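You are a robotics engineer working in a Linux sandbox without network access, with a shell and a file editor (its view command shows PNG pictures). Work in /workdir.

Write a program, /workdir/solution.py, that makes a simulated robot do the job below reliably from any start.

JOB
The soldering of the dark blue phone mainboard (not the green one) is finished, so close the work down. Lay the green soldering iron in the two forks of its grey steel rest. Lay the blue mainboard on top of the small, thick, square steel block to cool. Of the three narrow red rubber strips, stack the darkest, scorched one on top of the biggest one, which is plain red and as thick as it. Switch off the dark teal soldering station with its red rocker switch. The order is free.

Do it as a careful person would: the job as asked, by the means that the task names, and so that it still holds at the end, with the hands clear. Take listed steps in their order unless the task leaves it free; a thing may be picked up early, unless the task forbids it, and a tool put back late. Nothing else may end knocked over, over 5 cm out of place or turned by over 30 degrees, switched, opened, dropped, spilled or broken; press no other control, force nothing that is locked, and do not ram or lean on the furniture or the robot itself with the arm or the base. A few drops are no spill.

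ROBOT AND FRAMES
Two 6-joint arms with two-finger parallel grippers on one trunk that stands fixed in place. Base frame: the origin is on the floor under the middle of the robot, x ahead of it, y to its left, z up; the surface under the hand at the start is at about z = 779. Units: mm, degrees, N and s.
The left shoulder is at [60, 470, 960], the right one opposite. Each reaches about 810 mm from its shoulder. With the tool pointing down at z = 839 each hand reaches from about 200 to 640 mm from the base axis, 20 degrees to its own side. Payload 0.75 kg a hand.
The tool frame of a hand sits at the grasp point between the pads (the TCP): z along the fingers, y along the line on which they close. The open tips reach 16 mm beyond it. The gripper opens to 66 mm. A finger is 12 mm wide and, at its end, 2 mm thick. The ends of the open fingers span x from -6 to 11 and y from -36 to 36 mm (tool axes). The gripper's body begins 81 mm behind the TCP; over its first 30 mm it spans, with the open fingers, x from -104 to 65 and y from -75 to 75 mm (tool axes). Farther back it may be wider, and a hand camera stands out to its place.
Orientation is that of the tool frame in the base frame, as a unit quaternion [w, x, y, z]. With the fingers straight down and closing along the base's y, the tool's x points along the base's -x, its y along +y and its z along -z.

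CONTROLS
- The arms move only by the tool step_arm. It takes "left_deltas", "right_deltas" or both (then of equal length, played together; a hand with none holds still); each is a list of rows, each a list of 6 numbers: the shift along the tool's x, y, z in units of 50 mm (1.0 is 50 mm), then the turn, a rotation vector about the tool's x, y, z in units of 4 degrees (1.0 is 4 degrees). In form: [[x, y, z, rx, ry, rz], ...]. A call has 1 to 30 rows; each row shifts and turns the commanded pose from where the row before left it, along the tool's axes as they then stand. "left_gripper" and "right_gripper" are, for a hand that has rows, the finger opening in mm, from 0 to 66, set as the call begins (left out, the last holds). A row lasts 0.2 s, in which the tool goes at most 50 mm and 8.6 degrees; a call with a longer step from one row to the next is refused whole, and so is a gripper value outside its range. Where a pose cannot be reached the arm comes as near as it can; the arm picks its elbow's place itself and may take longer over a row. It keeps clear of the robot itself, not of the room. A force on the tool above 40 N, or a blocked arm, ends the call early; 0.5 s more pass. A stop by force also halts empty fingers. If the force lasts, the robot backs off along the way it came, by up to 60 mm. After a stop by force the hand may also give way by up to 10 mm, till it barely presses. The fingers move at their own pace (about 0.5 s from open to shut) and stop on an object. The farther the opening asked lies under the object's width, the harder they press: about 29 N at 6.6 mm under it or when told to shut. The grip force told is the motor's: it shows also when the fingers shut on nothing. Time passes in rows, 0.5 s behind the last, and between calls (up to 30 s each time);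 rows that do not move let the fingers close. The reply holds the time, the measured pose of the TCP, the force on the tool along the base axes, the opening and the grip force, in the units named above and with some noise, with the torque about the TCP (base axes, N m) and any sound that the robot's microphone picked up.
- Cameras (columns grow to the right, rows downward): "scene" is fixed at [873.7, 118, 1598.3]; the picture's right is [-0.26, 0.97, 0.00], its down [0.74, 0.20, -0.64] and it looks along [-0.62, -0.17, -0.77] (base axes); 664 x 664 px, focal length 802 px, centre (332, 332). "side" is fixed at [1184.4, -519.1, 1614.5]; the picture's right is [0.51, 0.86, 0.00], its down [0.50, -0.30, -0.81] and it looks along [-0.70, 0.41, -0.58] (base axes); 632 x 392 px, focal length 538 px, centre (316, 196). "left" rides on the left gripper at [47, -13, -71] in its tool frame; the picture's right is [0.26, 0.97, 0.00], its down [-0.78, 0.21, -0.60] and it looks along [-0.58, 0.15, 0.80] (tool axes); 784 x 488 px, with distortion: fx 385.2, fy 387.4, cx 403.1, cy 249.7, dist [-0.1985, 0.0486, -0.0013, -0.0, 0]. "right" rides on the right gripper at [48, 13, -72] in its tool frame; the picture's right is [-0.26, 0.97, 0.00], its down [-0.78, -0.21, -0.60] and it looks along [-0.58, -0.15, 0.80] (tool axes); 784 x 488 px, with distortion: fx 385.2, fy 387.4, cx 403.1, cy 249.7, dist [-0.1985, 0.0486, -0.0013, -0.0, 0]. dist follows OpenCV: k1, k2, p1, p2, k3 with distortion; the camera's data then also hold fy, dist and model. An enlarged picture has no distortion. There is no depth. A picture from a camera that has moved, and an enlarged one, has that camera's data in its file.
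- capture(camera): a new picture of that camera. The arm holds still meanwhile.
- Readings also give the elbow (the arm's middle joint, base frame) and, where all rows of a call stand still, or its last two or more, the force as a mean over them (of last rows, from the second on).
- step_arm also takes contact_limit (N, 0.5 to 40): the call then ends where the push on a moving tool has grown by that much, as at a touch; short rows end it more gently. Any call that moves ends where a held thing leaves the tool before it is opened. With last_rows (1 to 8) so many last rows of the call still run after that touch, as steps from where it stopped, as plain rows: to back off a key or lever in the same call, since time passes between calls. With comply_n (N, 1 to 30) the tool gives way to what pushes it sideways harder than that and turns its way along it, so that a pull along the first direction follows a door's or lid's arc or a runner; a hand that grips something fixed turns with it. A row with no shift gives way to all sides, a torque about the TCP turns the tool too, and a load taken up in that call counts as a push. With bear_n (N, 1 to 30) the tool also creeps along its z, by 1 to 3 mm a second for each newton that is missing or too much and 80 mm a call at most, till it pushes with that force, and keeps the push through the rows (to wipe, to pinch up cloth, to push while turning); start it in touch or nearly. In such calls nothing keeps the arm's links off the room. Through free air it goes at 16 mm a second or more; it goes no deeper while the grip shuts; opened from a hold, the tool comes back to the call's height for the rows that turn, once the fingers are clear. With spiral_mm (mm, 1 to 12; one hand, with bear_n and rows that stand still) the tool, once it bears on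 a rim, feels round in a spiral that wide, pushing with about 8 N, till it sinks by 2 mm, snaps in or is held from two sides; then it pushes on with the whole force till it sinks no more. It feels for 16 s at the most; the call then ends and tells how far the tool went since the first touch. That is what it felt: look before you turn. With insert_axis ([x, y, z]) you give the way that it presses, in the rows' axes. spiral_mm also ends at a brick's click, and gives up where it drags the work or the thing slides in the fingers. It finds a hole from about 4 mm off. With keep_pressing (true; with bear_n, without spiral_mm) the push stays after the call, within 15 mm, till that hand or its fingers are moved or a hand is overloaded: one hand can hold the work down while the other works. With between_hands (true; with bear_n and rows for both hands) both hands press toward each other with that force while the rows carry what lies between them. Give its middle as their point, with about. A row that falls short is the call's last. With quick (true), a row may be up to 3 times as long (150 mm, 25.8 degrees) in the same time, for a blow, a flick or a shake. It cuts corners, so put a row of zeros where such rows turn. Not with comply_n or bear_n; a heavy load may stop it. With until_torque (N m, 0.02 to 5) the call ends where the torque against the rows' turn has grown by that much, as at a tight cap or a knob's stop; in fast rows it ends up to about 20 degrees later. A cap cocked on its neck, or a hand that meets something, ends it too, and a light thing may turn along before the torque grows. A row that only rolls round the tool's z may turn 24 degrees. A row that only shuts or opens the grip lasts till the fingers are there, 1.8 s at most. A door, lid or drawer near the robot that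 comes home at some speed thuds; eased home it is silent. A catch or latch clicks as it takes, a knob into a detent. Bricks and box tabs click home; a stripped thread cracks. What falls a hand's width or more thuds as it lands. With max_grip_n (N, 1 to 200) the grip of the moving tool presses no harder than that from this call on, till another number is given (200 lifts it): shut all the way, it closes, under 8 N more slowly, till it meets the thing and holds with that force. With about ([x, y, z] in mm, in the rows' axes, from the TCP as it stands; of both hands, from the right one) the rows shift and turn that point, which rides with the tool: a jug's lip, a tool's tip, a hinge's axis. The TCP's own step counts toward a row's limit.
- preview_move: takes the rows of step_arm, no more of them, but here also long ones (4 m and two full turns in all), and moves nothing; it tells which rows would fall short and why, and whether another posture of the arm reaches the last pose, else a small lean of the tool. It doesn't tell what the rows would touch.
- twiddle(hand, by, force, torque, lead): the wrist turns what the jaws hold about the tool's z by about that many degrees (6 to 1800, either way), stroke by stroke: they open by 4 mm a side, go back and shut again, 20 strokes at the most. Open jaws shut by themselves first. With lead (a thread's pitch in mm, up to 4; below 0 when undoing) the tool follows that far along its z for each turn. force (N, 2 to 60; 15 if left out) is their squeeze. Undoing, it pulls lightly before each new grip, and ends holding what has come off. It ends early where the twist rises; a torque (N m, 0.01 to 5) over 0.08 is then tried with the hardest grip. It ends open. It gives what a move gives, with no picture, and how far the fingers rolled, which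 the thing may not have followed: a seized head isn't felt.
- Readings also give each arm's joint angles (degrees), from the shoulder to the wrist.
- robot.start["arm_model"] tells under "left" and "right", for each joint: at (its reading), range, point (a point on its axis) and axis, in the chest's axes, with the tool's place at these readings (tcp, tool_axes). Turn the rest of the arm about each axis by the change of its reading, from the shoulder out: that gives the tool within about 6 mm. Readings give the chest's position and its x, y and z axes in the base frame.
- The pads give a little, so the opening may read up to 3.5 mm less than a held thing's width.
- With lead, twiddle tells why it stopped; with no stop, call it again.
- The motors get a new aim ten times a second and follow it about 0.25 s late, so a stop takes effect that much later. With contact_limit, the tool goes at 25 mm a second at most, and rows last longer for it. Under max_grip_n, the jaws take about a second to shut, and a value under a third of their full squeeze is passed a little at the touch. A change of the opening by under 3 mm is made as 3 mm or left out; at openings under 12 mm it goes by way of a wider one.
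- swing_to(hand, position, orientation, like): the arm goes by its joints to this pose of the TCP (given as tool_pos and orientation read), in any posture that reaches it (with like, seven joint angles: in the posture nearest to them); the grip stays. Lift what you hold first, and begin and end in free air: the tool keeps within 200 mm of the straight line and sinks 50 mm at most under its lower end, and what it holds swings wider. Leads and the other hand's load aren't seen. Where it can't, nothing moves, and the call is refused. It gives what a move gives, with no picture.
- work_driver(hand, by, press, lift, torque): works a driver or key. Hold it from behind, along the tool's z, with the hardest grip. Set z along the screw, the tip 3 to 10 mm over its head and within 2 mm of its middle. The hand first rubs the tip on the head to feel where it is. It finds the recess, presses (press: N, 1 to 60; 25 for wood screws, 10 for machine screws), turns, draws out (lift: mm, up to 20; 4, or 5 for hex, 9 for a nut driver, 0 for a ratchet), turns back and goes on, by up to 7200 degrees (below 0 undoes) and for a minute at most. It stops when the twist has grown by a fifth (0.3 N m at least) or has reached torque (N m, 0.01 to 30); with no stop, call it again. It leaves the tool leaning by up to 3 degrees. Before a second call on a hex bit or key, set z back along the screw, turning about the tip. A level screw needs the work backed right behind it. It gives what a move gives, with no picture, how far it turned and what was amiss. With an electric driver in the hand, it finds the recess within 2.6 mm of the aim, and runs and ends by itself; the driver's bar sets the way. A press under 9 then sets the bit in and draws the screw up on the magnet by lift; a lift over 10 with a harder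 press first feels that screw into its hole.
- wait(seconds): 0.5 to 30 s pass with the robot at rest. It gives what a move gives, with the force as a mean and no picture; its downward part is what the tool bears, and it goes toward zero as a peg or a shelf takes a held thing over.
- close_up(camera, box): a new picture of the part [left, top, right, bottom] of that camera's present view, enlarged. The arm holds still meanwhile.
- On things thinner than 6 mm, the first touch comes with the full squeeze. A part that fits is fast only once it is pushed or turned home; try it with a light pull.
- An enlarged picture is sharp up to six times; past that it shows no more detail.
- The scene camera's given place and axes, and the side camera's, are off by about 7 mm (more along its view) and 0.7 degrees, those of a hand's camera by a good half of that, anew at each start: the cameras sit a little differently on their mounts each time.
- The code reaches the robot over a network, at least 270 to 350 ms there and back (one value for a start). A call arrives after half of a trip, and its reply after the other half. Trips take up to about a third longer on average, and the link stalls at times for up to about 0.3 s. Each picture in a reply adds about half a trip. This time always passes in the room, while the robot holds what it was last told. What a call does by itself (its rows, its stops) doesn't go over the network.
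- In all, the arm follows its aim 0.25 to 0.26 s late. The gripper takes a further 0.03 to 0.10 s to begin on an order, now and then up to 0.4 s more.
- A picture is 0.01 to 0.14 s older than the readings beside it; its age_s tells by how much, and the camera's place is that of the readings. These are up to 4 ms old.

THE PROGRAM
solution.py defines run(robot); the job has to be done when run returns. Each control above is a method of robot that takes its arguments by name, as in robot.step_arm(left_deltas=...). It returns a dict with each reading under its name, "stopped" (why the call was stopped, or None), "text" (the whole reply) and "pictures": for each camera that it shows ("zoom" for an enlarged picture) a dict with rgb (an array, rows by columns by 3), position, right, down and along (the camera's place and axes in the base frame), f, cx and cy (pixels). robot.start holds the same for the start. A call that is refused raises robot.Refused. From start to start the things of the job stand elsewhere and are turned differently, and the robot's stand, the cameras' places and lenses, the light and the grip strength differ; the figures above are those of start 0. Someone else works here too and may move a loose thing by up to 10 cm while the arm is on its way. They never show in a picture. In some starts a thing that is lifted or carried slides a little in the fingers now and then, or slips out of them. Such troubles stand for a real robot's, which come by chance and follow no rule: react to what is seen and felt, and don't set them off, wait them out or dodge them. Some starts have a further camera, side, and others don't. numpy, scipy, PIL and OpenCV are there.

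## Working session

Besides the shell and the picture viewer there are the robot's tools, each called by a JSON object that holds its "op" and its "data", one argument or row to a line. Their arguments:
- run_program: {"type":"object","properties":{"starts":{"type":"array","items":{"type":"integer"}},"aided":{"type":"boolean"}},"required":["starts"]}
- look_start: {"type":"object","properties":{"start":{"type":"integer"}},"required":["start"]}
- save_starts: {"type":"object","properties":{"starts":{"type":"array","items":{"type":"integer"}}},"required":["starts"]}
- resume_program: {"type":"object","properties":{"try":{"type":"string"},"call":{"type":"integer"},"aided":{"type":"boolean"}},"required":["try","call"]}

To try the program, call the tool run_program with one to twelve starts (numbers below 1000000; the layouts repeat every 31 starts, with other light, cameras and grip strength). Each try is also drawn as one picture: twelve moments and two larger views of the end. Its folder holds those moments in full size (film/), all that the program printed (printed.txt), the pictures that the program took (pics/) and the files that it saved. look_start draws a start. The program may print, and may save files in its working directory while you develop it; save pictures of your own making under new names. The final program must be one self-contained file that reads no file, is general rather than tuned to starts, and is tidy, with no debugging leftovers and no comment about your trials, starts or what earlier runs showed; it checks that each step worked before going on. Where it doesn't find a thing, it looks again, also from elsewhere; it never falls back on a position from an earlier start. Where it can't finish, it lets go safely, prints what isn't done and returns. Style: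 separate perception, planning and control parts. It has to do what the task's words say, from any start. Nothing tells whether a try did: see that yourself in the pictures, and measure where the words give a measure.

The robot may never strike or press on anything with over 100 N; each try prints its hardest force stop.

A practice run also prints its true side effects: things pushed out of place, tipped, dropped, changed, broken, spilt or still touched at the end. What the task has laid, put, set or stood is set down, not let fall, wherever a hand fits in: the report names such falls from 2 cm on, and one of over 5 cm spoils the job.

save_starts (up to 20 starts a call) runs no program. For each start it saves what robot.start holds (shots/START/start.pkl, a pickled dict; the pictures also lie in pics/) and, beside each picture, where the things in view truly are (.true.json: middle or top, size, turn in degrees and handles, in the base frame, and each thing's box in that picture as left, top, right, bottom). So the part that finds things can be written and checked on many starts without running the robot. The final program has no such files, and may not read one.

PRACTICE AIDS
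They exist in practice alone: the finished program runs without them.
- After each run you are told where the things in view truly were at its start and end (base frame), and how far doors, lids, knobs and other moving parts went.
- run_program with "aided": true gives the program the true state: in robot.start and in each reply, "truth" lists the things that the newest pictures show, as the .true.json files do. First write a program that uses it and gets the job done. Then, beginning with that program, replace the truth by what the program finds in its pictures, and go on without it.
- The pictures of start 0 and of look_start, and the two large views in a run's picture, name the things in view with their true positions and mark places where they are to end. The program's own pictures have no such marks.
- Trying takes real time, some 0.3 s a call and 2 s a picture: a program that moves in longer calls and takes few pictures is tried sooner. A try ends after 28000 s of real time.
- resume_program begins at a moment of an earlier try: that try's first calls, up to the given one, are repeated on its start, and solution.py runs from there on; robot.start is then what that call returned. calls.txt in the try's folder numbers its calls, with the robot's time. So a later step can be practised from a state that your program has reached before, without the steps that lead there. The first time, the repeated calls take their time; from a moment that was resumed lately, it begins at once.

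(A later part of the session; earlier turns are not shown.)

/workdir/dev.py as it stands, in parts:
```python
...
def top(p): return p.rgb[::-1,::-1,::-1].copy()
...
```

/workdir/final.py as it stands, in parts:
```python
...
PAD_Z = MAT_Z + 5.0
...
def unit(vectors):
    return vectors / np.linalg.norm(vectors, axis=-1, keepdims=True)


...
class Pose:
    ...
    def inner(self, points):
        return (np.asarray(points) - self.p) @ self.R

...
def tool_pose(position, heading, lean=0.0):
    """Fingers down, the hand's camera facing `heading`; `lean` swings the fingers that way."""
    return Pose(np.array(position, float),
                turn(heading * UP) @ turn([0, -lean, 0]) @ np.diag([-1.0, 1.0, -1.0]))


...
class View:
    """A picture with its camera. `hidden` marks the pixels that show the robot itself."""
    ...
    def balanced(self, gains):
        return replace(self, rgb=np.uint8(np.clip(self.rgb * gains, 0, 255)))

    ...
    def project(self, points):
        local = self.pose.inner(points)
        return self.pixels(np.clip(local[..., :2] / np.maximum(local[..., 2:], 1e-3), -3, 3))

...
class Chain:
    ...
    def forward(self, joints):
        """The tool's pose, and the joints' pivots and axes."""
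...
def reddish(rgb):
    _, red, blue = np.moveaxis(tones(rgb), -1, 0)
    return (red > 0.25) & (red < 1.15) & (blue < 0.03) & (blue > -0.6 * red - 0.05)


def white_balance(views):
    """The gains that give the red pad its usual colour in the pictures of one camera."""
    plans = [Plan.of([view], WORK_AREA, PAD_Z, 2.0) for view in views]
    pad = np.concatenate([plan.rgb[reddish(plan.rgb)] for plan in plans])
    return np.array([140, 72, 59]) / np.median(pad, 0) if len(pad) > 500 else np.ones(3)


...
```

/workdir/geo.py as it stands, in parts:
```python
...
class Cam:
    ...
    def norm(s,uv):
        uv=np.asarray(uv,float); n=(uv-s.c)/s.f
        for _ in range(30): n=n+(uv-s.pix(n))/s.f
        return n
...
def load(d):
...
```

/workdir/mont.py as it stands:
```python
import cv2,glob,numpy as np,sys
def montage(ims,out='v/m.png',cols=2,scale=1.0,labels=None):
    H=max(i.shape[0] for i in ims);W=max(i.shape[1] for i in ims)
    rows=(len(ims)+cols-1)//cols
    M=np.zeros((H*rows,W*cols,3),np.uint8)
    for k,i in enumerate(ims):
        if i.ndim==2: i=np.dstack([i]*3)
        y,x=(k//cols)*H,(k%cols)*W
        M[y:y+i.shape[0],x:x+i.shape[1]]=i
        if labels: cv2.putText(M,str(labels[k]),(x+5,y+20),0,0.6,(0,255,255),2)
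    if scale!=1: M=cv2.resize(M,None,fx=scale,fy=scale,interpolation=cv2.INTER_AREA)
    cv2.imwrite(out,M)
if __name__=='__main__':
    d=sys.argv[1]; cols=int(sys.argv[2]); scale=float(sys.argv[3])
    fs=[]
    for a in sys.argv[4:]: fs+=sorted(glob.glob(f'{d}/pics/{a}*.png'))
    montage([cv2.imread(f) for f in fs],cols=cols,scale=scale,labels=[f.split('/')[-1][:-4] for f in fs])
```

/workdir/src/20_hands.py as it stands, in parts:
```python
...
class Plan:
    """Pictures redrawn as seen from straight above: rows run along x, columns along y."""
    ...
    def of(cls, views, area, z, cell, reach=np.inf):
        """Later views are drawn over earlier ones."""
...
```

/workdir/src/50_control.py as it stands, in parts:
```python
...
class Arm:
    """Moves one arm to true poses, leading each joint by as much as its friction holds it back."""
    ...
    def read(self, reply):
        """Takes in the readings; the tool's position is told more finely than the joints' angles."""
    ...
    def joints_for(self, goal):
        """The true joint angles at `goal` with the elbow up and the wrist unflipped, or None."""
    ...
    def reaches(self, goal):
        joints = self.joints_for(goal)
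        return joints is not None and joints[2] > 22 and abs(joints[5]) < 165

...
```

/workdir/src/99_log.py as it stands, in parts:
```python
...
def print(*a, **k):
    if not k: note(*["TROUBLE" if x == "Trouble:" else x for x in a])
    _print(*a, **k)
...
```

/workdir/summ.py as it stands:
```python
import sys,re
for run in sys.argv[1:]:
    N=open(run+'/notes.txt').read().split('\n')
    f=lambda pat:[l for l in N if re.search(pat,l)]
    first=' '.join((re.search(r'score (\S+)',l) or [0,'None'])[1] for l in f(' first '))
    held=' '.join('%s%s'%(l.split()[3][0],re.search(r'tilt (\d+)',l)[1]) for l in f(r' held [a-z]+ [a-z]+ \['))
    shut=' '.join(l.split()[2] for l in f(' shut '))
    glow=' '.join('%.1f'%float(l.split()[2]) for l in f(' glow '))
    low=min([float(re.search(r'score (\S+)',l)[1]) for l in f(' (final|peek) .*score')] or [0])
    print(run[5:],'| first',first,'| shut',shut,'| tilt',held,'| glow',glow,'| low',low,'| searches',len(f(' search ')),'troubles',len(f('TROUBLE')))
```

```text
truly, at the start (base frame, mm): soldering iron middle [271.0, 3.0, 795.0], turned -101.0 degrees; iron rest top [297.0, -155.0, 804.0], turned -90.0 degrees; blue phone mainboard middle [274.0, 135.0, 790.0], turned -90.0 degrees; steel bench block middle [281.0, 217.0, 793.0], turned -90.0 degrees; scorched rubber block middle [311.0, 125.0, 792.0], turned -90.0 degrees; long rubber block middle [367.0, 225.0, 787.0], turned 0.0 degrees; soldering station switch middle [556.0, -118.0, 830.0], turned to 12.0 degrees (shut -12.0, open 12.0); wide rubber offcut middle [340.0, -54.0, 785.0], turned 0.0 degrees; flat file middle [362.0, -52.0, 789.0], turned -83.0 degrees; iron rest middle [297.0, -155.0, 800.0], turned 0.0 degrees; red soldering pad middle [322.0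, 70.0, 785.0], turned -92.0 degrees; tin heat shield middle [342.0, 23.0, 788.0], turned -90.0 degrees; tweezers arm middle [361.0, 23.0, 793.0], turned to -0.0 degrees (shut 0.0, open 5.0); curved tweezers middle [363.0, 32.0, 792.0], turned -55.0 degrees; key flex strip middle [358.0, 53.0, 788.0], turned -42.0 degrees; black key flex middle [391.0, -50.0, 783.0], turned -94.0 degrees
truly, at the end (base frame, mm): soldering iron middle [298.0, -139.0, 811.0], turned -91.0 degrees; iron rest top [297.0, -155.0, 804.0], turned -90.0 degrees; blue phone mainboard middle [279.0, 214.0, 805.0], turned -90.0 degrees; steel bench block middle [281.0, 216.0, 793.0], turned -90.0 degrees; scorched rubber block middle [365.0, 221.0, 794.0], turned 176.0 degrees; long rubber block middle [368.0, 224.0, 787.0], turned 0.0 degrees; soldering station switch middle [556.0, -118.0, 830.0], turned to -12.0 degrees (shut -12.0, open 12.0); heating plate switch middle [307.0, -582.0, 827.0], turned to -12.0 degrees (shut -12.0, open 12.0); heating plate dial middle [305.0, -515.0, 836.0], turned to 0.0 degrees (shut 0.0, open 240.0); green antenna board middle [237.0, 486.0, 782.0], turned -60.0 degrees; sponge middle [325.0, 770.0, 792.0]; earbud case lid middle [318.0, 416.0, 823.0], turned to -0.0 degrees (shut 0.0, open 105.0); cut piece of backlight plate middle [262.0, 470.0, 780.0], turned -24.0 degrees; screen heating plate middle [400.0, -540.0, 806.0], turned -90.0 degrees; earbud charging case middle [318.0, 416.0, 808.0], turned -112.0 degrees; red supply lead middle [338.0, 390.0, 832.0]
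truly, parts that move: soldering station switch turns from -12 (shut) to 12 (open) degrees: 12 at the start, -12 to 12 on the way, -12 at the end; tweezers arm turns from 0 (shut) to 5 (open) degrees: -0 at the start, -0 to -0 on the way, -0 at the end; curing box lid turns from 0 (shut) to 100 (open) degrees: -0 at the start, -0 to -0 on the way, -0 at the end; heating plate switch turns from -12 (shut) to 12 (open) degrees: -12 at the start, -12 to -12 on the way, -12 at the end; heating plate dial turns from 0 (shut) to 240 (open) degrees: 0 at the start, 0 to 0 on the way, 0 at the end; earbud case lid turns from 0 (shut) to 105 (open) degrees: -0 at the start, -0 to -0 on the way, -0 at the end; curing box button slides from 0 (shut) to 2 (open) mm: -0 at the start, -0 to -0 on the way, -0 at the end; temperature dial turns from 0 (shut) to 240 (open) degrees: 120 at the start, 120 to 120 on the way, 120 at the end
All done.

start 55: the program ran to its end; ended at 302 s after 187 calls; force stops 0; side effects: none; picture: runs/019_start55/film.png
truly, at the start (base frame, mm): soldering iron middle [271.0, 3.0, 795.0], turned -101.0 degrees; iron rest top [297.0, -155.0, 804.0], turned -90.0 degrees; blue phone mainboard middle [274.0, 135.0, 790.0], turned -90.0 degrees; steel bench block middle [281.0, 217.0, 793.0], turned -90.0 degrees; scorched rubber block middle [311.0, 125.0, 792.0], turned -90.0 degrees; long rubber block middle [367.0, 225.0, 787.0], turned 0.0 degrees; soldering station switch middle [556.0, -118.0, 830.0], turned to 12.0 degrees (shut -12.0, open 12.0); curing box lid middle [384.0, -221.0, 815.0], turned to -0.0 degrees (shut 0.0, open 100.0); iron rest middle [297.0, -155.0, 800.0], turned 0.0 degrees; red soldering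 pad middle [322.0, 70.0, 785.0], turned -92.0 degrees; wide rubber offcut middle [340.0, -54.0, 785.0], turned 0.0 degrees; flat file middle [362.0, -52.0, 789.0], turned -83.0 degrees; earpiece speaker middle [407.0, 106.0, 789.0], turned -66.0 degrees; silicone work mat middle [364.0, 84.0, 784.0], turned -92.0 degrees; paper warranty label middle [416.0, -124.0, 784.0], its own corners [[397.0, -112.0, 784.0], [418.0, -146.0, 782.0], [435.0, -135.0, 783.0], [415.0, -101.0, 784.0]], 100% lying open; white ear tip middle [432.0, 152.0, 789.0], turned -87.0 degrees
truly, at the end (base frame, mm): soldering iron middle [296.0, -143.0, 811.0], turned -90.0 degrees; iron rest top [297.0, -155.0, 804.0], turned -90.0 degrees; blue phone mainboard middle [279.0, 216.0, 805.0], turned -90.0 degrees; steel bench block middle [281.0, 217.0, 793.0], turned -90.0 degrees; scorched rubber block middle [366.0, 226.0, 794.0], turned 177.0 degrees; long rubber block middle [368.0, 225.0, 787.0], turned 0.0 degrees; soldering station switch middle [556.0, -118.0, 830.0], turned to -12.0 degrees (shut -12.0, open 12.0); heating plate switch middle [308.0, -582.0, 827.0], turned to -12.0 degrees (shut -12.0, open 12.0); heating plate dial middle [305.0, -515.0, 836.0], turned to 0.0 degrees (shut 0.0, open 240.0); green antenna board middle [237.0, 487.0, 782.0], turned -60.0 degrees; screen heating plate middle [400.0, -540.0, 806.0], turned -90.0 degrees; earbud case lid middle [318.0, 416.0, 823.0], turned to -0.0 degrees (shut 0.0, open 105.0); sponge middle [325.0, 770.0, 792.0]; cut piece of backlight plate middle [262.0, 470.0, 780.0], turned -24.0 degrees; white supply lead middle [351.0, 380.0, 844.0]; red supply lead middle [338.0, 390.0, 832.0]
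truly, parts that move: soldering station switch turns from -12 (shut) to 12 (open) degrees: 12 at the start, -12 to 12 on the way, -12 at the end; curing box lid turns from 0 (shut) to 100 (open) degrees: -0 at the start, -0 to -0 on the way, -0 at the end; heating plate switch turns from -12 (shut) to 12 (open) degrees: -12 at the start, -12 to -12 on the way, -12 at the end; heating plate dial turns from 0 (shut) to 240 (open) degrees: 0 at the start, 0 to 0 on the way, 0 at the end; earbud case lid turns from 0 (shut) to 105 (open) degrees: -0 at the start, -0 to -0 on the way, -0 at the end; tweezers arm turns from 0 (shut) to 5 (open) degrees: -0 at the start, -0 to -0 on the way, -0 at the end; curing box button slides from 0 (shut) to 2 (open) mm: -0 at the start, -0 to -0 on the way, -0 at the end; temperature dial turns from 0 (shut) to 240 (open) degrees: 120 at the start, 120 to 120 on the way, 120 at the end
All done.

start 56: the program ran to its end; ended at 326 s after 192 calls; force stops 0; side effects: none; picture: runs/019_start56/film.png
truly, at the start (base frame, mm): soldering iron middle [271.0, 3.0, 795.0], turned -101.0 degrees; iron rest top [297.0, -155.0, 804.0], turned -90.0 degrees; blue phone mainboard middle [274.0, 135.0, 790.0], turned -90.0 degrees; steel bench block middle [281.0, 217.0, 793.0], turned -90.0 degrees; scorched rubber block middle [311.0, 125.0, 792.0], turned -90.0 degrees; long rubber block middle [367.0, 225.0, 787.0], turned 0.0 degrees; soldering station switch middle [556.0, -118.0, 830.0], turned to 12.0 degrees (shut -12.0, open 12.0); wide rubber offcut middle [340.0, -54.0, 785.0], turned 0.0 degrees; flat file middle [362.0, -52.0, 789.0], turned -83.0 degrees; iron rest middle [297.0, -155.0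, 800.0], turned 0.0 degrees; red soldering pad middle [322.0, 70.0, 785.0], turned -92.0 degrees; tin heat shield middle [342.0, 23.0, 788.0], turned -90.0 degrees; tweezers arm middle [361.0, 23.0, 793.0], turned to -0.0 degrees (shut 0.0, open 5.0); earpiece speaker middle [407.0, 106.0, 789.0], turned -66.0 degrees; charging board middle [303.0, 264.0, 781.0], turned -28.0 degrees; silicone work mat middle [364.0, 84.0, 784.0], turned -92.0 degrees
truly, at the end (base frame, mm): soldering iron middle [296.0, -139.0, 811.0], turned -90.0 degrees; iron rest top [297.0, -155.0, 804.0], turned -90.0 degrees; blue phone mainboard middle [281.0, 215.0, 805.0], turned -91.0 degrees; steel bench block middle [281.0, 217.0, 793.0], turned -90.0 degrees; scorched rubber block middle [370.0, 225.0, 794.0], turned 178.0 degrees; long rubber block middle [369.0, 225.0, 787.0], turned -1.0 degrees; soldering station switch middle [556.0, -118.0, 830.0], turned to -12.0 degrees (shut -12.0, open 12.0); charger switch middle [490.0, 575.0, 987.0], turned to -12.0 degrees (shut -12.0, open 12.0); heating plate switch middle [307.0, -582.0, 827.0], turned to -12.0 degrees (shut -12.0, open 12.0); heating plate dial middle [305.0, -515.0, 836.0], turned to 0.0 degrees (shut 0.0, open 240.0); green antenna board middle [237.0, 486.0, 782.0], turned -60.0 degrees; sponge middle [325.0, 770.0, 792.0]; earbud case lid middle [318.0, 416.0, 823.0], turned to -0.0 degrees (shut 0.0, open 105.0); cut piece of backlight plate middle [262.0, 470.0, 780.0], turned -24.0 degrees; screen heating plate middle [400.0, -540.0, 806.0], turned -90.0 degrees; earbud charging case middle [318.0, 416.0, 808.0], turned -112.0 degrees
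truly, parts that move: soldering station switch turns from -12 (shut) to 12 (open) degrees: 12 at the start, -12 to 12 on the way, -12 at the end; tweezers arm turns from 0 (shut) to 5 (open) degrees: -0 at the start, -0 to -0 on the way, -0 at the end; charger switch turns from -12 (shut) to 12 (open) degrees: -12 at the start, -12 to -12 on the way, -12 at the end; curing box lid turns from 0 (shut) to 100 (open) degrees: -0 at the start, -0 to -0 on the way, -0 at the end; heating plate switch turns from -12 (shut) to 12 (open) degrees: -12 at the start, -12 to -12 on the way, -12 at the end; heating plate dial turns from 0 (shut) to 240 (open) degrees: 0 at the start, 0 to 0 on the way, 0 at the end; earbud case lid turns from 0 (shut) to 105 (open) degrees: -0 at the start, -0 to -0 on the way, -0 at the end; curing box button slides from 0 (shut) to 2 (open) mm: -0 at the start, -0 to -0 on the way, -0 at the end
All done.

start 57: the program ran to its end; ended at 313 s after 188 calls; force stops 0; side effects: none; picture: runs/019_start57/film.png
truly, at the start (base frame, mm): soldering iron middle [271.0, 3.0, 795.0], turned -101.0 degrees; iron rest top [297.0, -155.0, 804.0], turned -90.0 degrees; blue phone mainboard middle [274.0, 135.0, 790.0], turned -90.0 degrees; steel bench block middle [281.0, 217.0, 793.0], turned -90.0 degrees; scorched rubber block middle [311.0, 125.0, 792.0], turned -90.0 degrees; long rubber block middle [367.0, 225.0, 787.0], turned 0.0 degrees; soldering station switch middle [556.0, -118.0, 830.0], turned to 12.0 degrees (shut -12.0, open 12.0); tan supply lead middle [365.0, 378.0, 845.0]; white supply lead middle [351.0, 380.0, 844.0]; beige supply lead middle [359.0, 388.0, 840.0]; wide rubber offcut middle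 [340.0, -54.0, 785.0], turned 0.0 degrees; flat file middle [362.0, -52.0, 789.0], turned -83.0 degrees; red supply lead middle [338.0, 390.0, 832.0]; loudspeaker module middle [346.0, 296.0, 785.0], turned -28.0 degrees; iron rest middle [297.0, -155.0, 800.0], turned 0.0 degrees; charging board middle [303.0, 264.0, 781.0], turned -28.0 degrees
truly, at the end (base frame, mm): soldering iron middle [296.0, -137.0, 811.0], turned -90.0 degrees; iron rest top [297.0, -155.0, 804.0], turned -90.0 degrees; blue phone mainboard middle [283.0, 217.0, 805.0], turned -89.0 degrees; steel bench block middle [281.0, 217.0, 793.0], turned -90.0 degrees; scorched rubber block middle [365.0, 225.0, 794.0], turned 177.0 degrees; long rubber block middle [368.0, 224.0, 787.0], turned 0.0 degrees; soldering station switch middle [556.0, -118.0, 830.0], turned to -12.0 degrees (shut -12.0, open 12.0); charger switch middle [490.0, 575.0, 987.0], turned to -12.0 degrees (shut -12.0, open 12.0); heating plate switch middle [307.0, -582.0, 827.0], turned to -12.0 degrees (shut -12.0, open 12.0); heating plate dial middle [305.0, -515.0, 836.0], turned to 0.0 degrees (shut 0.0, open 240.0); screen heating plate middle [400.0, -540.0, 806.0], turned -90.0 degrees; green antenna board middle [237.0, 486.0, 782.0], turned -60.0 degrees; sponge middle [325.0, 770.0, 792.0]; earbud case lid middle [318.0, 416.0, 823.0], turned to -0.0 degrees (shut 0.0, open 105.0); cut piece of backlight plate middle [262.0, 470.0, 780.0], turned -24.0 degrees; lid middle [310.0, 940.0, 923.0], turned -90.0 degrees
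truly, parts that move: soldering station switch turns from -12 (shut) to 12 (open) degrees: 12 at the start, -12 to 12 on the way, -12 at the end; charger switch turns from -12 (shut) to 12 (open) degrees: -12 at the start, -12 to -12 on the way, -12 at the end; tweezers arm turns from 0 (shut) to 5 (open) degrees: -0 at the start, -0 to -0 on the way, -0 at the end; heating plate switch turns from -12 (shut) to 12 (open) degrees: -12 at the start, -12 to -12 on the way, -12 at the end; heating plate dial turns from 0 (shut) to 240 (open) degrees: 0 at the start, 0 to 0 on the way, 0 at the end; earbud case lid turns from 0 (shut) to 105 (open) degrees: -0 at the start, -0 to -0 on the way, -0 at the end; curing box lid turns from 0 (shut) to 100 (open) degrees: -0 at the start, -0 to -0 on the way, -0 at the end; curing box button slides from 0 (shut) to 2 (open) mm: -0 at the start, -0 to -0 on the way, -0 at the end
All done.

start 58: the program ran to its end; ended at 318 s after 193 calls; force stops 0; side effects: none; picture: runs/019_start58/film.png
truly, at the start (base frame, mm): soldering iron middle [271.0, 3.0, 795.0], turned -101.0 degrees; iron rest top [297.0, -155.0, 804.0], turned -90.0 degrees; blue phone mainboard middle [274.0, 135.0, 790.0], turned -90.0 degrees; steel bench block middle [281.0, 217.0, 793.0], turned -90.0 degrees; scorched rubber block middle [311.0, 125.0, 792.0], turned -90.0 degrees; long rubber block middle [367.0, 225.0, 787.0], turned 0.0 degrees; soldering station switch middle [556.0, -118.0, 830.0], turned to 12.0 degrees (shut -12.0, open 12.0); tan supply lead middle [365.0, 378.0, 845.0]; white supply lead middle [351.0, 380.0, 844.0]; beige supply lead middle [359.0, 388.0, 840.0]; red supply lead middle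 [338.0, 390.0, 832.0]; loudspeaker module middle [346.0, 296.0, 785.0], turned -28.0 degrees; charging board middle [303.0, 264.0, 781.0], turned -28.0 degrees; copper heat spreader middle [338.0, 307.0, 780.0], turned -12.0 degrees; phone back cover middle [348.0, 319.0, 784.0], turned -121.0 degrees; white ear tip middle [432.0, 152.0, 789.0], turned -87.0 degrees
truly, at the end (base frame, mm): soldering iron middle [296.0, -135.0, 811.0], turned -90.0 degrees; iron rest top [297.0, -155.0, 804.0], turned -90.0 degrees; blue phone mainboard middle [281.0, 216.0, 805.0], turned -90.0 degrees; steel bench block middle [281.0, 217.0, 793.0], turned -90.0 degrees; scorched rubber block middle [366.0, 227.0, 794.0], turned 177.0 degrees; long rubber block middle [369.0, 224.0, 787.0], turned 0.0 degrees; soldering station switch middle [556.0, -118.0, 830.0], turned to -12.0 degrees (shut -12.0, open 12.0); charger switch middle [490.0, 575.0, 987.0], turned to -12.0 degrees (shut -12.0, open 12.0); heating plate switch middle [307.0, -582.0, 827.0], turned to -12.0 degrees (shut -12.0, open 12.0); heating plate dial middle [305.0, -515.0, 836.0], turned to 0.0 degrees (shut 0.0, open 240.0); screen heating plate middle [400.0, -540.0, 806.0], turned -90.0 degrees; green antenna board middle [237.0, 486.0, 782.0], turned -60.0 degrees; sponge middle [325.0, 770.0, 792.0]; earbud case lid middle [318.0, 416.0, 823.0], turned to -0.0 degrees (shut 0.0, open 105.0); cut piece of backlight plate middle [262.0, 470.0, 780.0], turned -24.0 degrees; lid middle [310.0, 940.0, 923.0], turned -90.0 degrees
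truly, parts that move: soldering station switch turns from -12 (shut) to 12 (open) degrees: 12 at the start, -12 to 12 on the way, -12 at the end; charger switch turns from -12 (shut) to 12 (open) degrees: -12 at the start, -12 to -12 on the way, -12 at the end; curing box lid turns from 0 (shut) to 100 (open) degrees: -0 at the start, -0 to -0 on the way, -0 at the end; tweezers arm turns from 0 (shut) to 5 (open) degrees: -0 at the start, -0 to -0 on the way, -0 at the end; heating plate switch turns from -12 (shut) to 12 (open) degrees: -12 at the start, -12 to -12 on the way, -12 at the end; heating plate dial turns from 0 (shut) to 240 (open) degrees: 0 at the start, 0 to 0 on the way, 0 at the end; earbud case lid turns from 0 (shut) to 105 (open) degrees: -0 at the start, -0 to -0 on the way, -0 at the end; curing box button slides from 0 (shut) to 2 (open) mm: -0 at the start, -0 to -0 on the way, -0 at the end
All done.

start 59: the program ran to its end; ended at 314 s after 196 calls; force stops 0; side effects: none; picture: runs/019_start59/film.png
truly, at the start (base frame, mm): soldering iron middle [271.0, 3.0, 795.0], turned -101.0 degrees; iron rest top [297.0, -155.0, 804.0], turned -90.0 degrees; blue phone mainboard middle [274.0, 135.0, 790.0], turned -90.0 degrees; steel bench block middle [281.0, 217.0, 793.0], turned -90.0 degrees; scorched rubber block middle [311.0, 125.0, 792.0], turned -90.0 degrees; long rubber block middle [367.0, 225.0, 787.0], turned 0.0 degrees; soldering station switch middle [556.0, -118.0, 830.0], turned to 12.0 degrees (shut -12.0, open 12.0); red soldering pad middle [322.0, 70.0, 785.0], turned -92.0 degrees; iron rest middle [297.0, -155.0, 800.0], turned 0.0 degrees; wide rubber offcut middle [340.0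, -54.0, 785.0], turned 0.0 degrees; earpiece speaker middle [407.0, 106.0, 789.0], turned -66.0 degrees; silicone work mat middle [364.0, 84.0, 784.0], turned -92.0 degrees; flat file middle [362.0, -52.0, 789.0], turned -83.0 degrees; key flex strip middle [358.0, 53.0, 788.0], turned -42.0 degrees; white ear tip middle [432.0, 152.0, 789.0], turned -87.0 degrees; earbud cell middle [425.0, 154.0, 785.0], turned -101.0 degrees
truly, at the end (base frame, mm): soldering iron middle [298.0, -136.0, 811.0], turned -90.0 degrees; iron rest top [297.0, -155.0, 804.0], turned -90.0 degrees; blue phone mainboard middle [282.0, 217.0, 805.0], turned -89.0 degrees; steel bench block middle [281.0, 216.0, 793.0], turned -90.0 degrees; scorched rubber block middle [365.0, 222.0, 794.0], turned 178.0 degrees; long rubber block middle [368.0, 224.0, 787.0], turned 0.0 degrees; soldering station switch middle [556.0, -118.0, 830.0], turned to -12.0 degrees (shut -12.0, open 12.0); heating plate switch middle [307.0, -582.0, 827.0], turned to -12.0 degrees (shut -12.0, open 12.0); heating plate dial middle [305.0, -515.0, 836.0], turned to 0.0 degrees (shut 0.0, open 240.0); green antenna board middle [237.0, 486.0, 782.0], turned -60.0 degrees; screen heating plate middle [400.0, -540.0, 806.0], turned -90.0 degrees; earbud case lid middle [318.0, 416.0, 823.0], turned to -0.0 degrees (shut 0.0, open 105.0); sponge middle [325.0, 770.0, 792.0]; cut piece of backlight plate middle [262.0, 470.0, 780.0], turned -24.0 degrees; white supply lead middle [351.0, 380.0, 844.0]; red supply lead middle [338.0, 390.0, 832.0]
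truly, parts that move: soldering station switch turns from -12 (shut) to 12 (open) degrees: 12 at the start, -12 to 12 on the way, -12 at the end; curing box lid turns from 0 (shut) to 100 (open) degrees: -0 at the start, -0 to -0 on the way, -0 at the end; tweezers arm turns from 0 (shut) to 5 (open) degrees: -0 at the start, -0 to -0 on the way, -0 at the end; heating plate switch turns from -12 (shut) to 12 (open) degrees: -12 at the start, -12 to -12 on the way, -12 at the end; heating plate dial turns from 0 (shut) to 240 (open) degrees: 0 at the start, 0 to 0 on the way, 0 at the end; earbud case lid turns from 0 (shut) to 105 (open) degrees: -0 at the start, -0 to -0 on the way, -0 at the end; curing box button slides from 0 (shut) to 2 (open) mm: -0 at the start, -0 to -0 on the way, -0 at the end; temperature dial turns from 0 (shut) to 240 (open) degrees: 120 at the start, 120 to 120 on the way, 120 at the end
All done.
```

```bash
cd /workdir && python3 summ.py runs/019* 2>/dev/null | cut -c1-175; for s in 48; do echo == $s; grep -E "scorched|biggest|placed|touch|shut|grip" runs/019_start$s/notes.txt | sed -n '8,42p' | cut -c1-125; done
```

```text
019_start48 | first 0.61 0.54 None None None None 0.37 | shut 10.2 23.1 40.6 | tilt i1 i1 i1 s12 s10 s9 m2 m3 m1 | glow  | low 0.0 | searches 7 troubles 0
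019_start49 | first 0.41 0.87 0.71 0.70 0.72 0.59 0.79 | shut 10.7 23.6 40.5 | tilt i1 i1 i0 s1 s2 s2 m1 m1 m1 | glow  | low 0.4 | searches 0 troubles 0
019_start50 | first 0.39 0.79 0.67 0.56 0.79 0.39 0.83 | shut 10.4 23.4 40.3 40.3 | tilt i3 i3 i3 s2 s2 s2 m1 m1 m1 | glow  | low 0.33 | searches 1 troubles 1
019_start51 | first 0.42 0.87 0.73 0.72 0.74 0.35 0.65 | shut 10.4 23.2 40.6 40.6 40.6 | tilt i1 i2 i5 s1 s2 s2 m0 m1 m0 m1 | glow  | low 0.41 | searches 2 troubles 2
019_start52 | first 0.34 0.93 0.65 0.78 0.75 0.53 0.78 | shut 10.7 10.7 23.7 40.3 | tilt i1 i3 i4 i5 s2 s1 s1 m1 m1 m1 | glow  | low 0.31 | searches 1 troubles 1
019_start53 | first 0.44 0.85 0.64 0.79 0.69 0.59 0.80 | shut 10.5 23.2 40.6 | tilt i1 i0 i1 s1 s1 s2 m1 m1 m1 | glow  | low 0.33 | searches 0 troubles 0
019_start54 | first 0.26 0.77 0.60 0.73 0.75 0.31 0.79 | shut 10.4 23.0 40.5 | tilt i5 i5 i4 s1 s2 s1 m0 m1 m0 | glow  | low 0.35 | searches 0 troubles 0
019_start55 | first 0.33 0.91 0.63 0.70 0.70 0.43 0.79 | shut 10.4 23.1 40.5 | tilt i0 i0 i1 s1 s1 s0 m1 m1 m0 | glow  | low 0.35 | searches 0 troubles 0
019_start56 | first 0.36 0.53 0.70 0.72 0.71 0.58 0.62 | shut 10.5 23.3 40.5 | tilt i1 i1 i1 s0 s4 s3 m1 m1 m2 | glow  | low 0.32 | searches 0 troubles 0
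019_start57 | first 0.36 0.47 0.60 0.69 0.66 0.50 0.51 | shut 10.5 23.1 40.5 | tilt i2 i3 i2 s1 s2 s1 m1 m0 m1 | glow  | low 0.34 | searches 0 troubles 0
019_start58 | first 0.58 0.59 0.56 0.68 0.78 0.53 0.63 | shut 10.4 23.6 40.4 | tilt i4 i8 i1 s1 s2 s2 m0 m0 m0 | glow  | low 0.33 | searches 0 troubles 0
019_start59 | first 0.52 0.92 0.64 0.59 0.78 0.53 0.81 | shut 10.3 23.2 40.7 | tilt i0 i2 i5 s1 s5 s5 m1 m1 m1 | glow  | low 0.34 | searches 0 troubles 0
== 48
77   placed True [-2.7 -1.  26.3] 0 0
105   search biggest strip [366.7 227.9 787. ] yaw -4 tilt 0 score 0.39 shown 0.93
118   search scorched strip [309.4 125.7 796. ] yaw 89 tilt 0 score 0.65 shown 1.00
118   grip Grip(hand='left', hold=array([ 0. ,  0. , -6.2]), facing=1, lean=0) [0. 0. 0. 0. 0. 0. 0.]
120   confirm biggest strip [365.2 226.1 787. ] yaw 176 tilt 0 score 0.52 shown 1.00
122   confirm scorched strip [308.5 125.7 796. ] yaw 89 tilt 0 score 0.52 shown 1.00
122   placed False [ 49.4 104.2   9. ] -87 0
122   grip Grip(hand='left', hold=array([ 0. ,  0. , -6.2]), facing=1, lean=0) [1.9 2.1 1.9 1.6 1.7 1.  1.9]
124   follow scorched strip [308.5 127.8 796. ] yaw 89 tilt 0 score 0.65 shown 0.94
126   follow scorched strip [308.4 128.1 796. ] yaw 89 tilt 0 score 0.67 shown 0.92
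133   touch 1.4 [ 0.6 -1.1 -1.4 -0.2 -0.1  0.2] 10.3
138   touch None [-0.3 -0.5  0.3  0.2  0.2 -0. ] 4.6
139   follow scorched strip [307.9 123.3 799.2] yaw 89 tilt 0 score 0.74 shown 0.88
140   shut 23.1 32.6
142   held scorched strip [308.6 120.2 826.1] yaw 88 tilt 12 score 0.86 shown 0.80
145   held scorched strip [350.7 178.2 841.8] yaw -7 tilt 10 score 0.90 shown 0.79
145   peek biggest strip [365.5 227.  787. ] yaw 177 tilt 0 score 0.74 shown 0.68
147   held scorched strip [364.9 226.5 842.7] yaw -6 tilt 9 score 0.88 shown 0.79
150   touch 5.3 [-0.1 -0.1 -5.3  0.3  0.3 -0.1] 10.8
155   confirm scorched strip [375.8 227.5 795. ] yaw 177 tilt 0 score 0.48 shown 1.00
155   under biggest strip [367.6 231.3 787. ] yaw 177 tilt 0 score 0.34 shown 0.14
155   placed True [-10.3  -1.1   8. ] 0 0
178   grip Grip(hand='left', hold=array([ 0.,  0., -2.]), facing=1, lean=0) [0. 0. 0. 0. 0.]
183   placed False [ -7.  -82.5 -10. ] 89 0
183   grip Grip(hand='left', hold=array([ 6.,  0., -2.]), facing=1, lean=0) [0.8 1.1 1.6 0.7 1.5]
196   touch -0.4 [-0.5  0.5  0.4 -0.   0.  -0.1] 12.6
198   shut 40.6 11.1
210   touch 2.2 [ 0.6  0.2 -2.2  0.1 -0.1  0.2] 10.1
215   placed True [-0.5  0.2  2. ] 90 0
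219   final scorched strip [373.7 222.2 795. ] yaw 173 tilt 0 score 0.00 shown 1.00
220   grip Grip(hand='left', hold=array([ 0. ,  0. , -6.2]), facing=-1, lean=0) [0. 0. 0. 0. 0. 0. 0.]
223   confirm scorched strip [375.  228.2 795. ] yaw 177 tilt 0 score 0.49 shown 1.00
223   under biggest strip [366.9 232.1 787. ] yaw 177 tilt 0 score 0.33 shown 0.13
223   placed True [-9.5 -1.8  8. ] 0 0
223   grip Grip(hand='left', hold=array([14.,  0., -2.]), facing=-1, lean=0) [0. 0. 0. 0. 0.]
```

```bash
cd /workdir && for s in 50 51 52; do echo == $s; grep -B3 -A4 STOP runs/019_start$s/notes.txt | grep -v -E "TROUBLE|grip Grip" | cut -c1-115; done
```

```text
== 50
176   touch -1.0 [-0.6  1.3  1.   0.4  0.4 -0.2] 14.3
177   follow blue mainboard [272.  135.3 789. ] yaw 89 tilt 0 score 0.47 shown 1.00
178   shut 40.3 12.8
179 STOP stopped in row 10 (left hand): the held thing left the tool; the commanded pose is now the measured one []
188   search blue mainboard [273.  135.6 790. ] yaw 89 tilt 0 score 0.46 shown 1.00
191   confirm steel block [280.2 217.1 803. ] yaw -0 tilt 0 score 0.79 shown 1.00
== 51
161   touch -1.0 [-1.   0.7  1.   0.1  0.2 -0.1] 10.7
162   follow blue mainboard [270.3 135.3 789. ] yaw 88 tilt 0 score 0.48 shown 1.00
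163   shut 40.6 11.8
164 STOP stopped in row 8 (left hand): the held thing left the tool; the commanded pose is now the measured one []
175   search blue mainboard [269.3 137.4 790. ] yaw 90 tilt 0 score 0.60 shown 1.00
178   confirm steel block [278.1 215.1 803. ] yaw 88 tilt 0 score 0.72 shown 1.00
--
194   follow blue mainboard [268.9 137.7 789.2] yaw 89 tilt 0 score 0.48 shown 1.00
195   shut 40.6 12.1
197   held blue mainboard [268.6 135.4 824.6] yaw 89 tilt 0 score 0.37 shown 0.99
198 STOP stopped in row 2 (left hand): the held thing left the tool; the commanded pose is now the measured one []
201   search blue mainboard [273.2 132.1 790. ] yaw 88 tilt 0 score 0.51 shown 1.00
203   confirm steel block [278.9 213.8 803. ] yaw 89 tilt 0 score 0.79 shown 1.00
== 52
64   follow soldering iron [266.7 -17.6 793.9] yaw 79 tilt 0 score 0.97 shown 0.85
65   shut 10.7 24.5
67   held soldering iron [265.5 -20.5 830.6] yaw 77 tilt 1 score 0.96 shown 0.72
69 STOP stopped in row 5 (right hand): the held thing left the tool; the commanded pose is now the measured one []
84   search soldering iron [279.2 -37.7 792. ] yaw 76 tilt 5 score 0.97 shown 1.00
87   confirm soldering iron [280.9 -33.9 794.3] yaw 78 tilt 0 score 0.69 shown 1.00
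```

```bash
cd /workdir && grep -E "calib|first|search|final" runs/019_start48/notes.txt | cut -c1-200; cat > t1.py <<'E'
from dev import *
ims=[]
for run in ('runs/019_start48','runs/019_start57'):
    L,P=load(run)
    S=[View.of(p['pic']) for p in P if p['cam']=='scene' and 0<p['i']<20]
    g=white_balance(S[:1]); print(run,g*100,len(S))
    pl=Plan.of(S,[200,520,-260,330],PAD_Z,1.0); pb=Plan.of([v.balanced(g) for v in S],[200,520,-260,330],PAD_Z,1.0)
    p0=Plan.of(S[:1],[200,520,-260,330],PAD_Z,1.0)
    m=cv2.cvtColor(np.uint8(reddish(p0.rgb)*255),cv2.COLOR_GRAY2BGR)[::-1,::-1]
    ims.append(np.vstack([top(pl),top(pb),m]))
cv2.imwrite('v/m.png',np.hstack(ims))
E
python3 t1.py
```

```text
22 calib left True [(196, 204), (152, 171), (93, 111), (149, 168)] [ 0.9 -0.2  0.7 -3.6 -0.6  1.2] [-0.3 -1.8 -2.6 -0.4 -0.3  0.4]
33 calib right True [(194, 204), (153, 171), (94, 111), (153, 168), (107, 128), (76, 112), (66, 94), (65, 86)] [ 1.4  0.1  0.3 -3.3  0.1  1.5] [-0.8 -2.3 -3.9 -0.4 -0.4 -0.2]
33   first iron rest [ 294.9 -156.2  784. ] yaw 90 tilt 0 score 0.61 shown 1.00
33   first soldering iron [262.9 -22.2 794.3] yaw -100 tilt 0 score 0.54 shown 1.00
33   first None
33   first None
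33   first None
33   first None
33   first station's rocker [ 553.1 -119.3  833. ] yaw -0 tilt 0 score 0.37 shown 1.00
102   search None
105   search biggest strip [366.7 227.9 787. ] yaw -4 tilt 0 score 0.39 shown 0.93
115   search None
118   search scorched strip [309.4 125.7 796. ] yaw 89 tilt 0 score 0.65 shown 1.00
165   search None
168   search steel block [281.5 218.9 800. ] yaw -0 tilt 0 score 0.60 shown 1.00
178   search blue mainboard [271.3 136.3 790. ] yaw 88 tilt 0 score 0.25 shown 1.00
218   final soldering iron [ 296.1 -164.1  810.3] yaw 89 tilt 0 score 0.44 shown 1.00
219   final scorched strip [373.7 222.2 795. ] yaw 173 tilt 0 score 0.00 shown 1.00
220   final blue mainboard [279.3 223.6 802. ] yaw 89 tilt 0 score 0.00 shown 1.00
runs/019_start48 [ 98.6 104.3 109.3] 9
runs/019_start57 [110.2 104.3 103.5] 9
```

View /workdir/v/m.png

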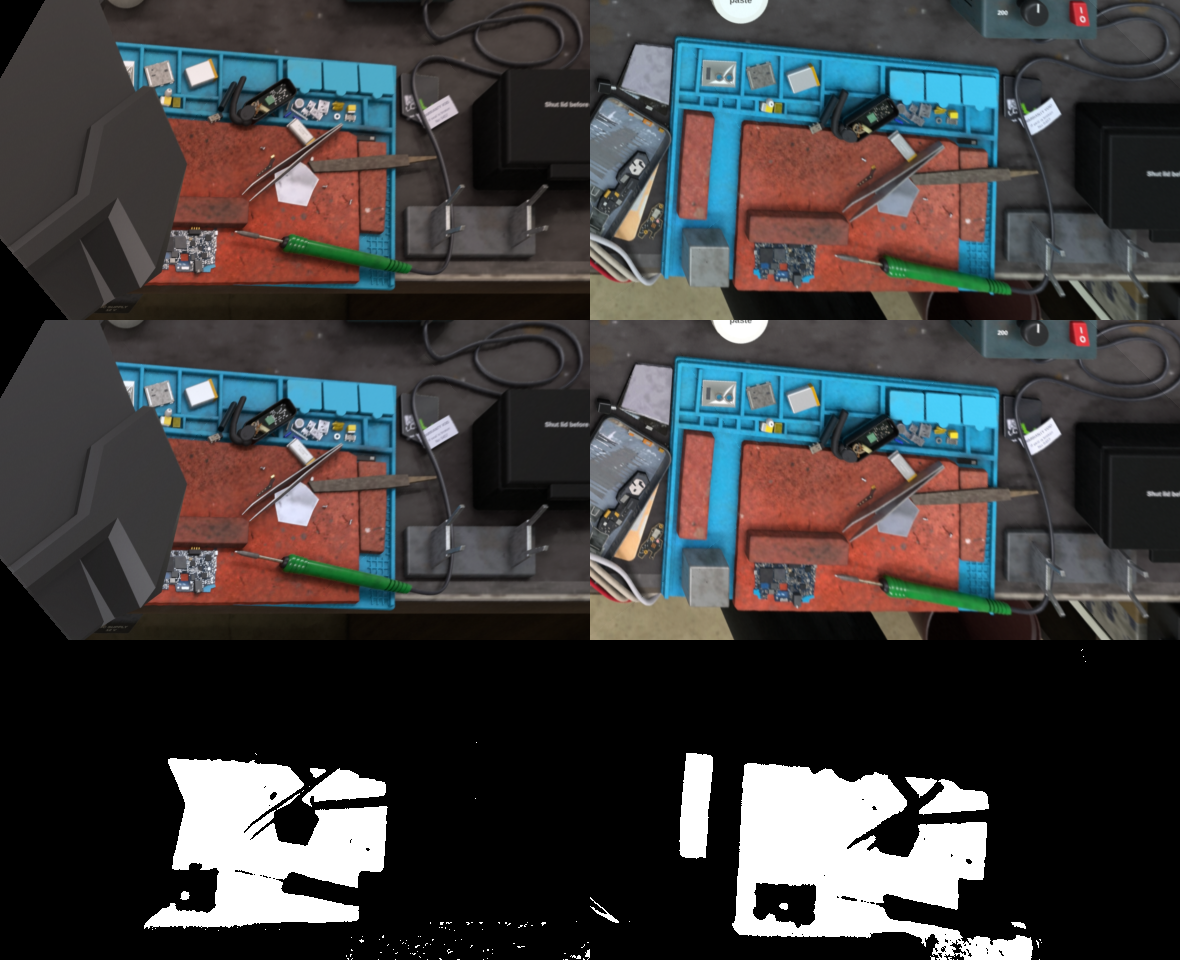

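```bash
cd /workdir && cat > t1.py <<'E'
from dev import *
import json
C=[]
for d in sorted(glob.glob('shots/*/start.pkl')):
    s=pickle.load(open(d,'rb')); C.append((int(d.split('/')[1]),*s['pictures']['scene']['position']))
for run in sorted(glob.glob('runs/01[89]_*')):
    L=pickle.load(open(run+'/log.pkl','rb')); C.append((int(run.split('start')[1]),*L[0][2]['pictures']['scene']['position']))
C=np.array(sorted(C)); pickle.dump(C,open('camspos.pkl','wb'))
az=np.degrees(np.arctan2(C[:,2],C[:,1]-380))
for k in np.argsort(az)[[0,1,2,3,4,-6,-5,-4,-3,-2,-1]]: print(C[k].round(),az[k].round())
print(C[:,1:].min(0),C[:,1:].max(0))
L,P=load('runs/019_start48')
ims=[p['pic']['rgb'][...,::-1] for p in P if p['cam']=='scene' and not p['zoom']][:2]
cv2.imwrite('v/m.png',cv2.resize(np.hstack(ims),None,fx=0.7,fy=0.7))
r=[l[2] for l in L if l[0]=='capture'][0]; print(r['left_elbow'],r['left_tool_pos'],r['right_elbow'],r['left_joint angles'])
m=L[0][2]['arm_model']['left']; print(np.array(m['point']).round(),m['range'])
E
python3 t1.py
```

```text
[  41.  489. -705. 1439.] -81.0
[   7.  558. -520. 1605.] -71.0
[  59.  612. -417. 1617.] -61.0
[  28.  712. -555. 1423.] -59.0
[  24.  696. -499. 1499.] -58.0
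[  48. -149.  469. 1468.] 138.0
[   1. -107.  399. 1525.] 141.0
[  58. -126.  396. 1550.] 142.0
[  18. -134.  380. 1555.] 143.0
[  21.  -84.  341. 1614.] 144.0
[  16. -185.  374. 1516.] 146.0
[-184.8 -705.  1372.8] [1275.4  584.3 1941. ]Traceback (most recent call last):
  File "/workdir/t1.py", line 15, in <module>
    r=[l[2] for l in L if l[0]=='capture'][0]; print(r['left_elbow'],r['left_tool_pos'],r['right_elbow'],r['left_joint angles'])
                                                     ~^^^^^^^^^^^^^^
KeyError: 'left_elbow'
```

View /workdir/v/m.png

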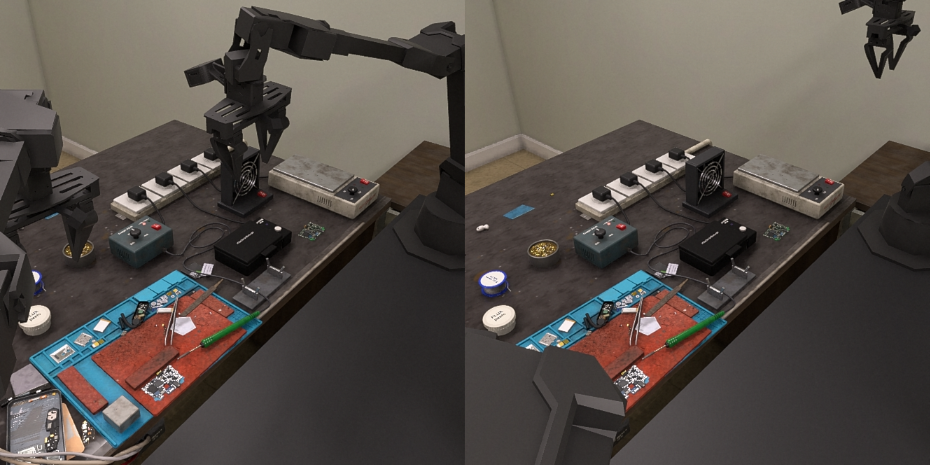

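```bash
cd /workdir && cat > t1.py <<'E'
from dev import *
import json
T={}
for f in glob.glob('shots/0/pics/*.true.json')+glob.glob('shots/[3569]/pics/*.true.json')+glob.glob('shots/3[147]/pics/*.true.json')+glob.glob('start0/pics/*.true.json'):
    d=json.load(open(f))
    for t in (d if isinstance(d,list) else d.get('things',[])):
        p=t.get('middle') or t.get('top'); s=t.get('size') or [0,0,0]
        if p and p[2]+s[2]/2>915 and abs(p[1])<1200: T[t['name']]=(np.round(p),np.round(s))
for k,v in T.items(): print(k,*v)
exec(open('src/50_control.py').read())
class R: start=pickle.load(open('shots/0/start.pkl','rb'))
C=pickle.load(open('camspos.pkl','rb'))
x,y=np.meshgrid(np.linspace(230,640,12),np.linspace(-270,270,14)); G=np.c_[x.ravel(),y.ravel(),np.full(x.size,790.)]
def skel(arm,pose):
    tool,piv,_=arm.chain.forward(arm.joints_for(pose)); P=np.r_[piv,[tool.p]]
    return np.concatenate([np.linspace(a,b,8) for a,b in zip(P,P[1:])]),P
def blocked(S,eye):
    rays=unit(G-eye); d=np.linalg.norm(np.cross((S-eye)[:,None],rays),axis=2)
    return (d.min(0)<70).mean()
for hand,s in (('left',1),('right',-1)):
    arm=Arm(R,hand)
    for c in ((250,620,1120),(330,720,1120),(230,850,1120),(450,620,1150)):
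        pose=tool_pose([c[0],s*c[1],c[2]],0)
        if not arm.reaches(pose): print(hand,c,'no'); continue
        S,P=skel(arm,pose); b=[(blocked(S,e[1:]),int(e[0])) for e in C]
        print(hand,c,'elbow',P[2].round(),' '.join('%d:%.2f'%(k,v) for v,k in sorted(b)[::-1] if v>0.01))
E
python3 t1.py
```

```text
Traceback (most recent call last):
  File "/workdir/t1.py", line 8, in <module>
    if p and p[2]+s[2]/2>915 and abs(p[1])<1200: T[t['name']]=(np.round(p),np.round(s))
                  ~^^^
IndexError: list index out of range
```

```bash
cd /workdir && sed -i 's/if p and p\[2\]+s\[2\]\/2>915/if p and p[2]+s[-1]\/2>915/' t1.py && python3 t1.py | cut -c1-220
```

```text
left (250, 620, 1120) elbow [  19.  438. 1261.] 48:0.26
left (330, 720, 1120) elbow [ 115.  521. 1256.] 
left (230, 850, 1120) elbow [ 112.  587. 1238.] 
left (450, 620, 1150) elbow [ 193.  521. 1230.] 
right (250, 620, 1120) elbow [  19. -438. 1261.] 
right (330, 720, 1120) elbow [ 115. -521. 1256.] 
right (230, 850, 1120) elbow [ 112. -587. 1238.] 
right (450, 620, 1150) elbow [ 193. -521. 1230.] 41:1.00
```

```bash
cd /workdir && cat > t2.py <<'E'
from dev import *
import json
f=sorted(glob.glob('shots/0/pics/*.true.json'))[0]; print(open(f).read()[:300])
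C=pickle.load(open('camspos.pkl','rb'))
best=[]
for d in sorted(glob.glob('shots/*/start.pkl')):
    s=pickle.load(open(d,'rb'))
    for cam in ('scene','side'):
        if cam in s['pictures']:
            v=View.of(s['pictures'][cam]); H,W=v.rgb.shape[:2]
            for sg in (1,-1):
                P=np.array([[330,720*sg,1100],[330,720*sg,780],[230,850*sg,1100],[490,560*sg,1000]]); q=v.project(P)
                if ((q>10)&(q<[W-10,H-10])).all() and (v.pose.inner(P)[:,2]>0).all(): best.append((sg,np.linalg.norm(q[0]-q[1]),d,cam,v))
ims=[]
for sg in (1,-1):
  for b in sorted([b for b in best if b[0]==sg],key=lambda b:-b[1])[:2]:
    v=b[4]; im=v.rgb[...,::-1].copy(); print(b[:4],v.pose.p)
    for x,y in ((250,620),(330,720),(230,850)):
        q=np.int32(v.project([[x,sg*y,1104],[x,sg*y,780]])); cv2.line(im,tuple(q[0]),tuple(q[1]),(0,255,0),1); cv2.circle(im,tuple(q[0]),4,(0,255,255),-1)
    ims.append(cv2.resize(im,(int(im.shape[1]*400/im.shape[0]),400)))
W=max(i.shape[1] for i in ims); ims=[np.pad(i,((0,0),(0,W-i.shape[1]),(0,0))) for i in ims]; ims+=[ims[0]*0]*(4-len(ims))
cv2.imwrite('v/m.png',np.vstack([np.hstack(ims[:2]),np.hstack(ims[2:])]))
E
python3 t2.py
```

```text
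{"time_s": 0.0, "things": [{"name": "soldering iron", "centre": [321.0, 3.0, 795.0], "size": [179.0, 15.0, 15.0], "yaw": -101.0, "tilt": 6, "foot_top_z": [784.0, 805.0], "box": [173, -31, 310, 45]}, {"name": "iron rest", "top": [347.0, -155.0, 804.0], "size": [200.0, 24.0], "yaw": -90.0}, {"name": "
(1, np.float64(108.44630470853926), 'shots/0/start.pkl', 'side') [1184.4 -519.1 1614.5]
(1, np.float64(107.84225134399566), 'shots/17/start.pkl', 'side') [1085.5 -631.  1574.1]
(-1, np.float64(171.11727332034718), 'shots/1/start.pkl', 'scene') [-107.3  398.8 1524.8]
(-1, np.float64(160.1654247001355), 'shots/35/start.pkl', 'scene') [ 792.2  367.1 1477.4]
```

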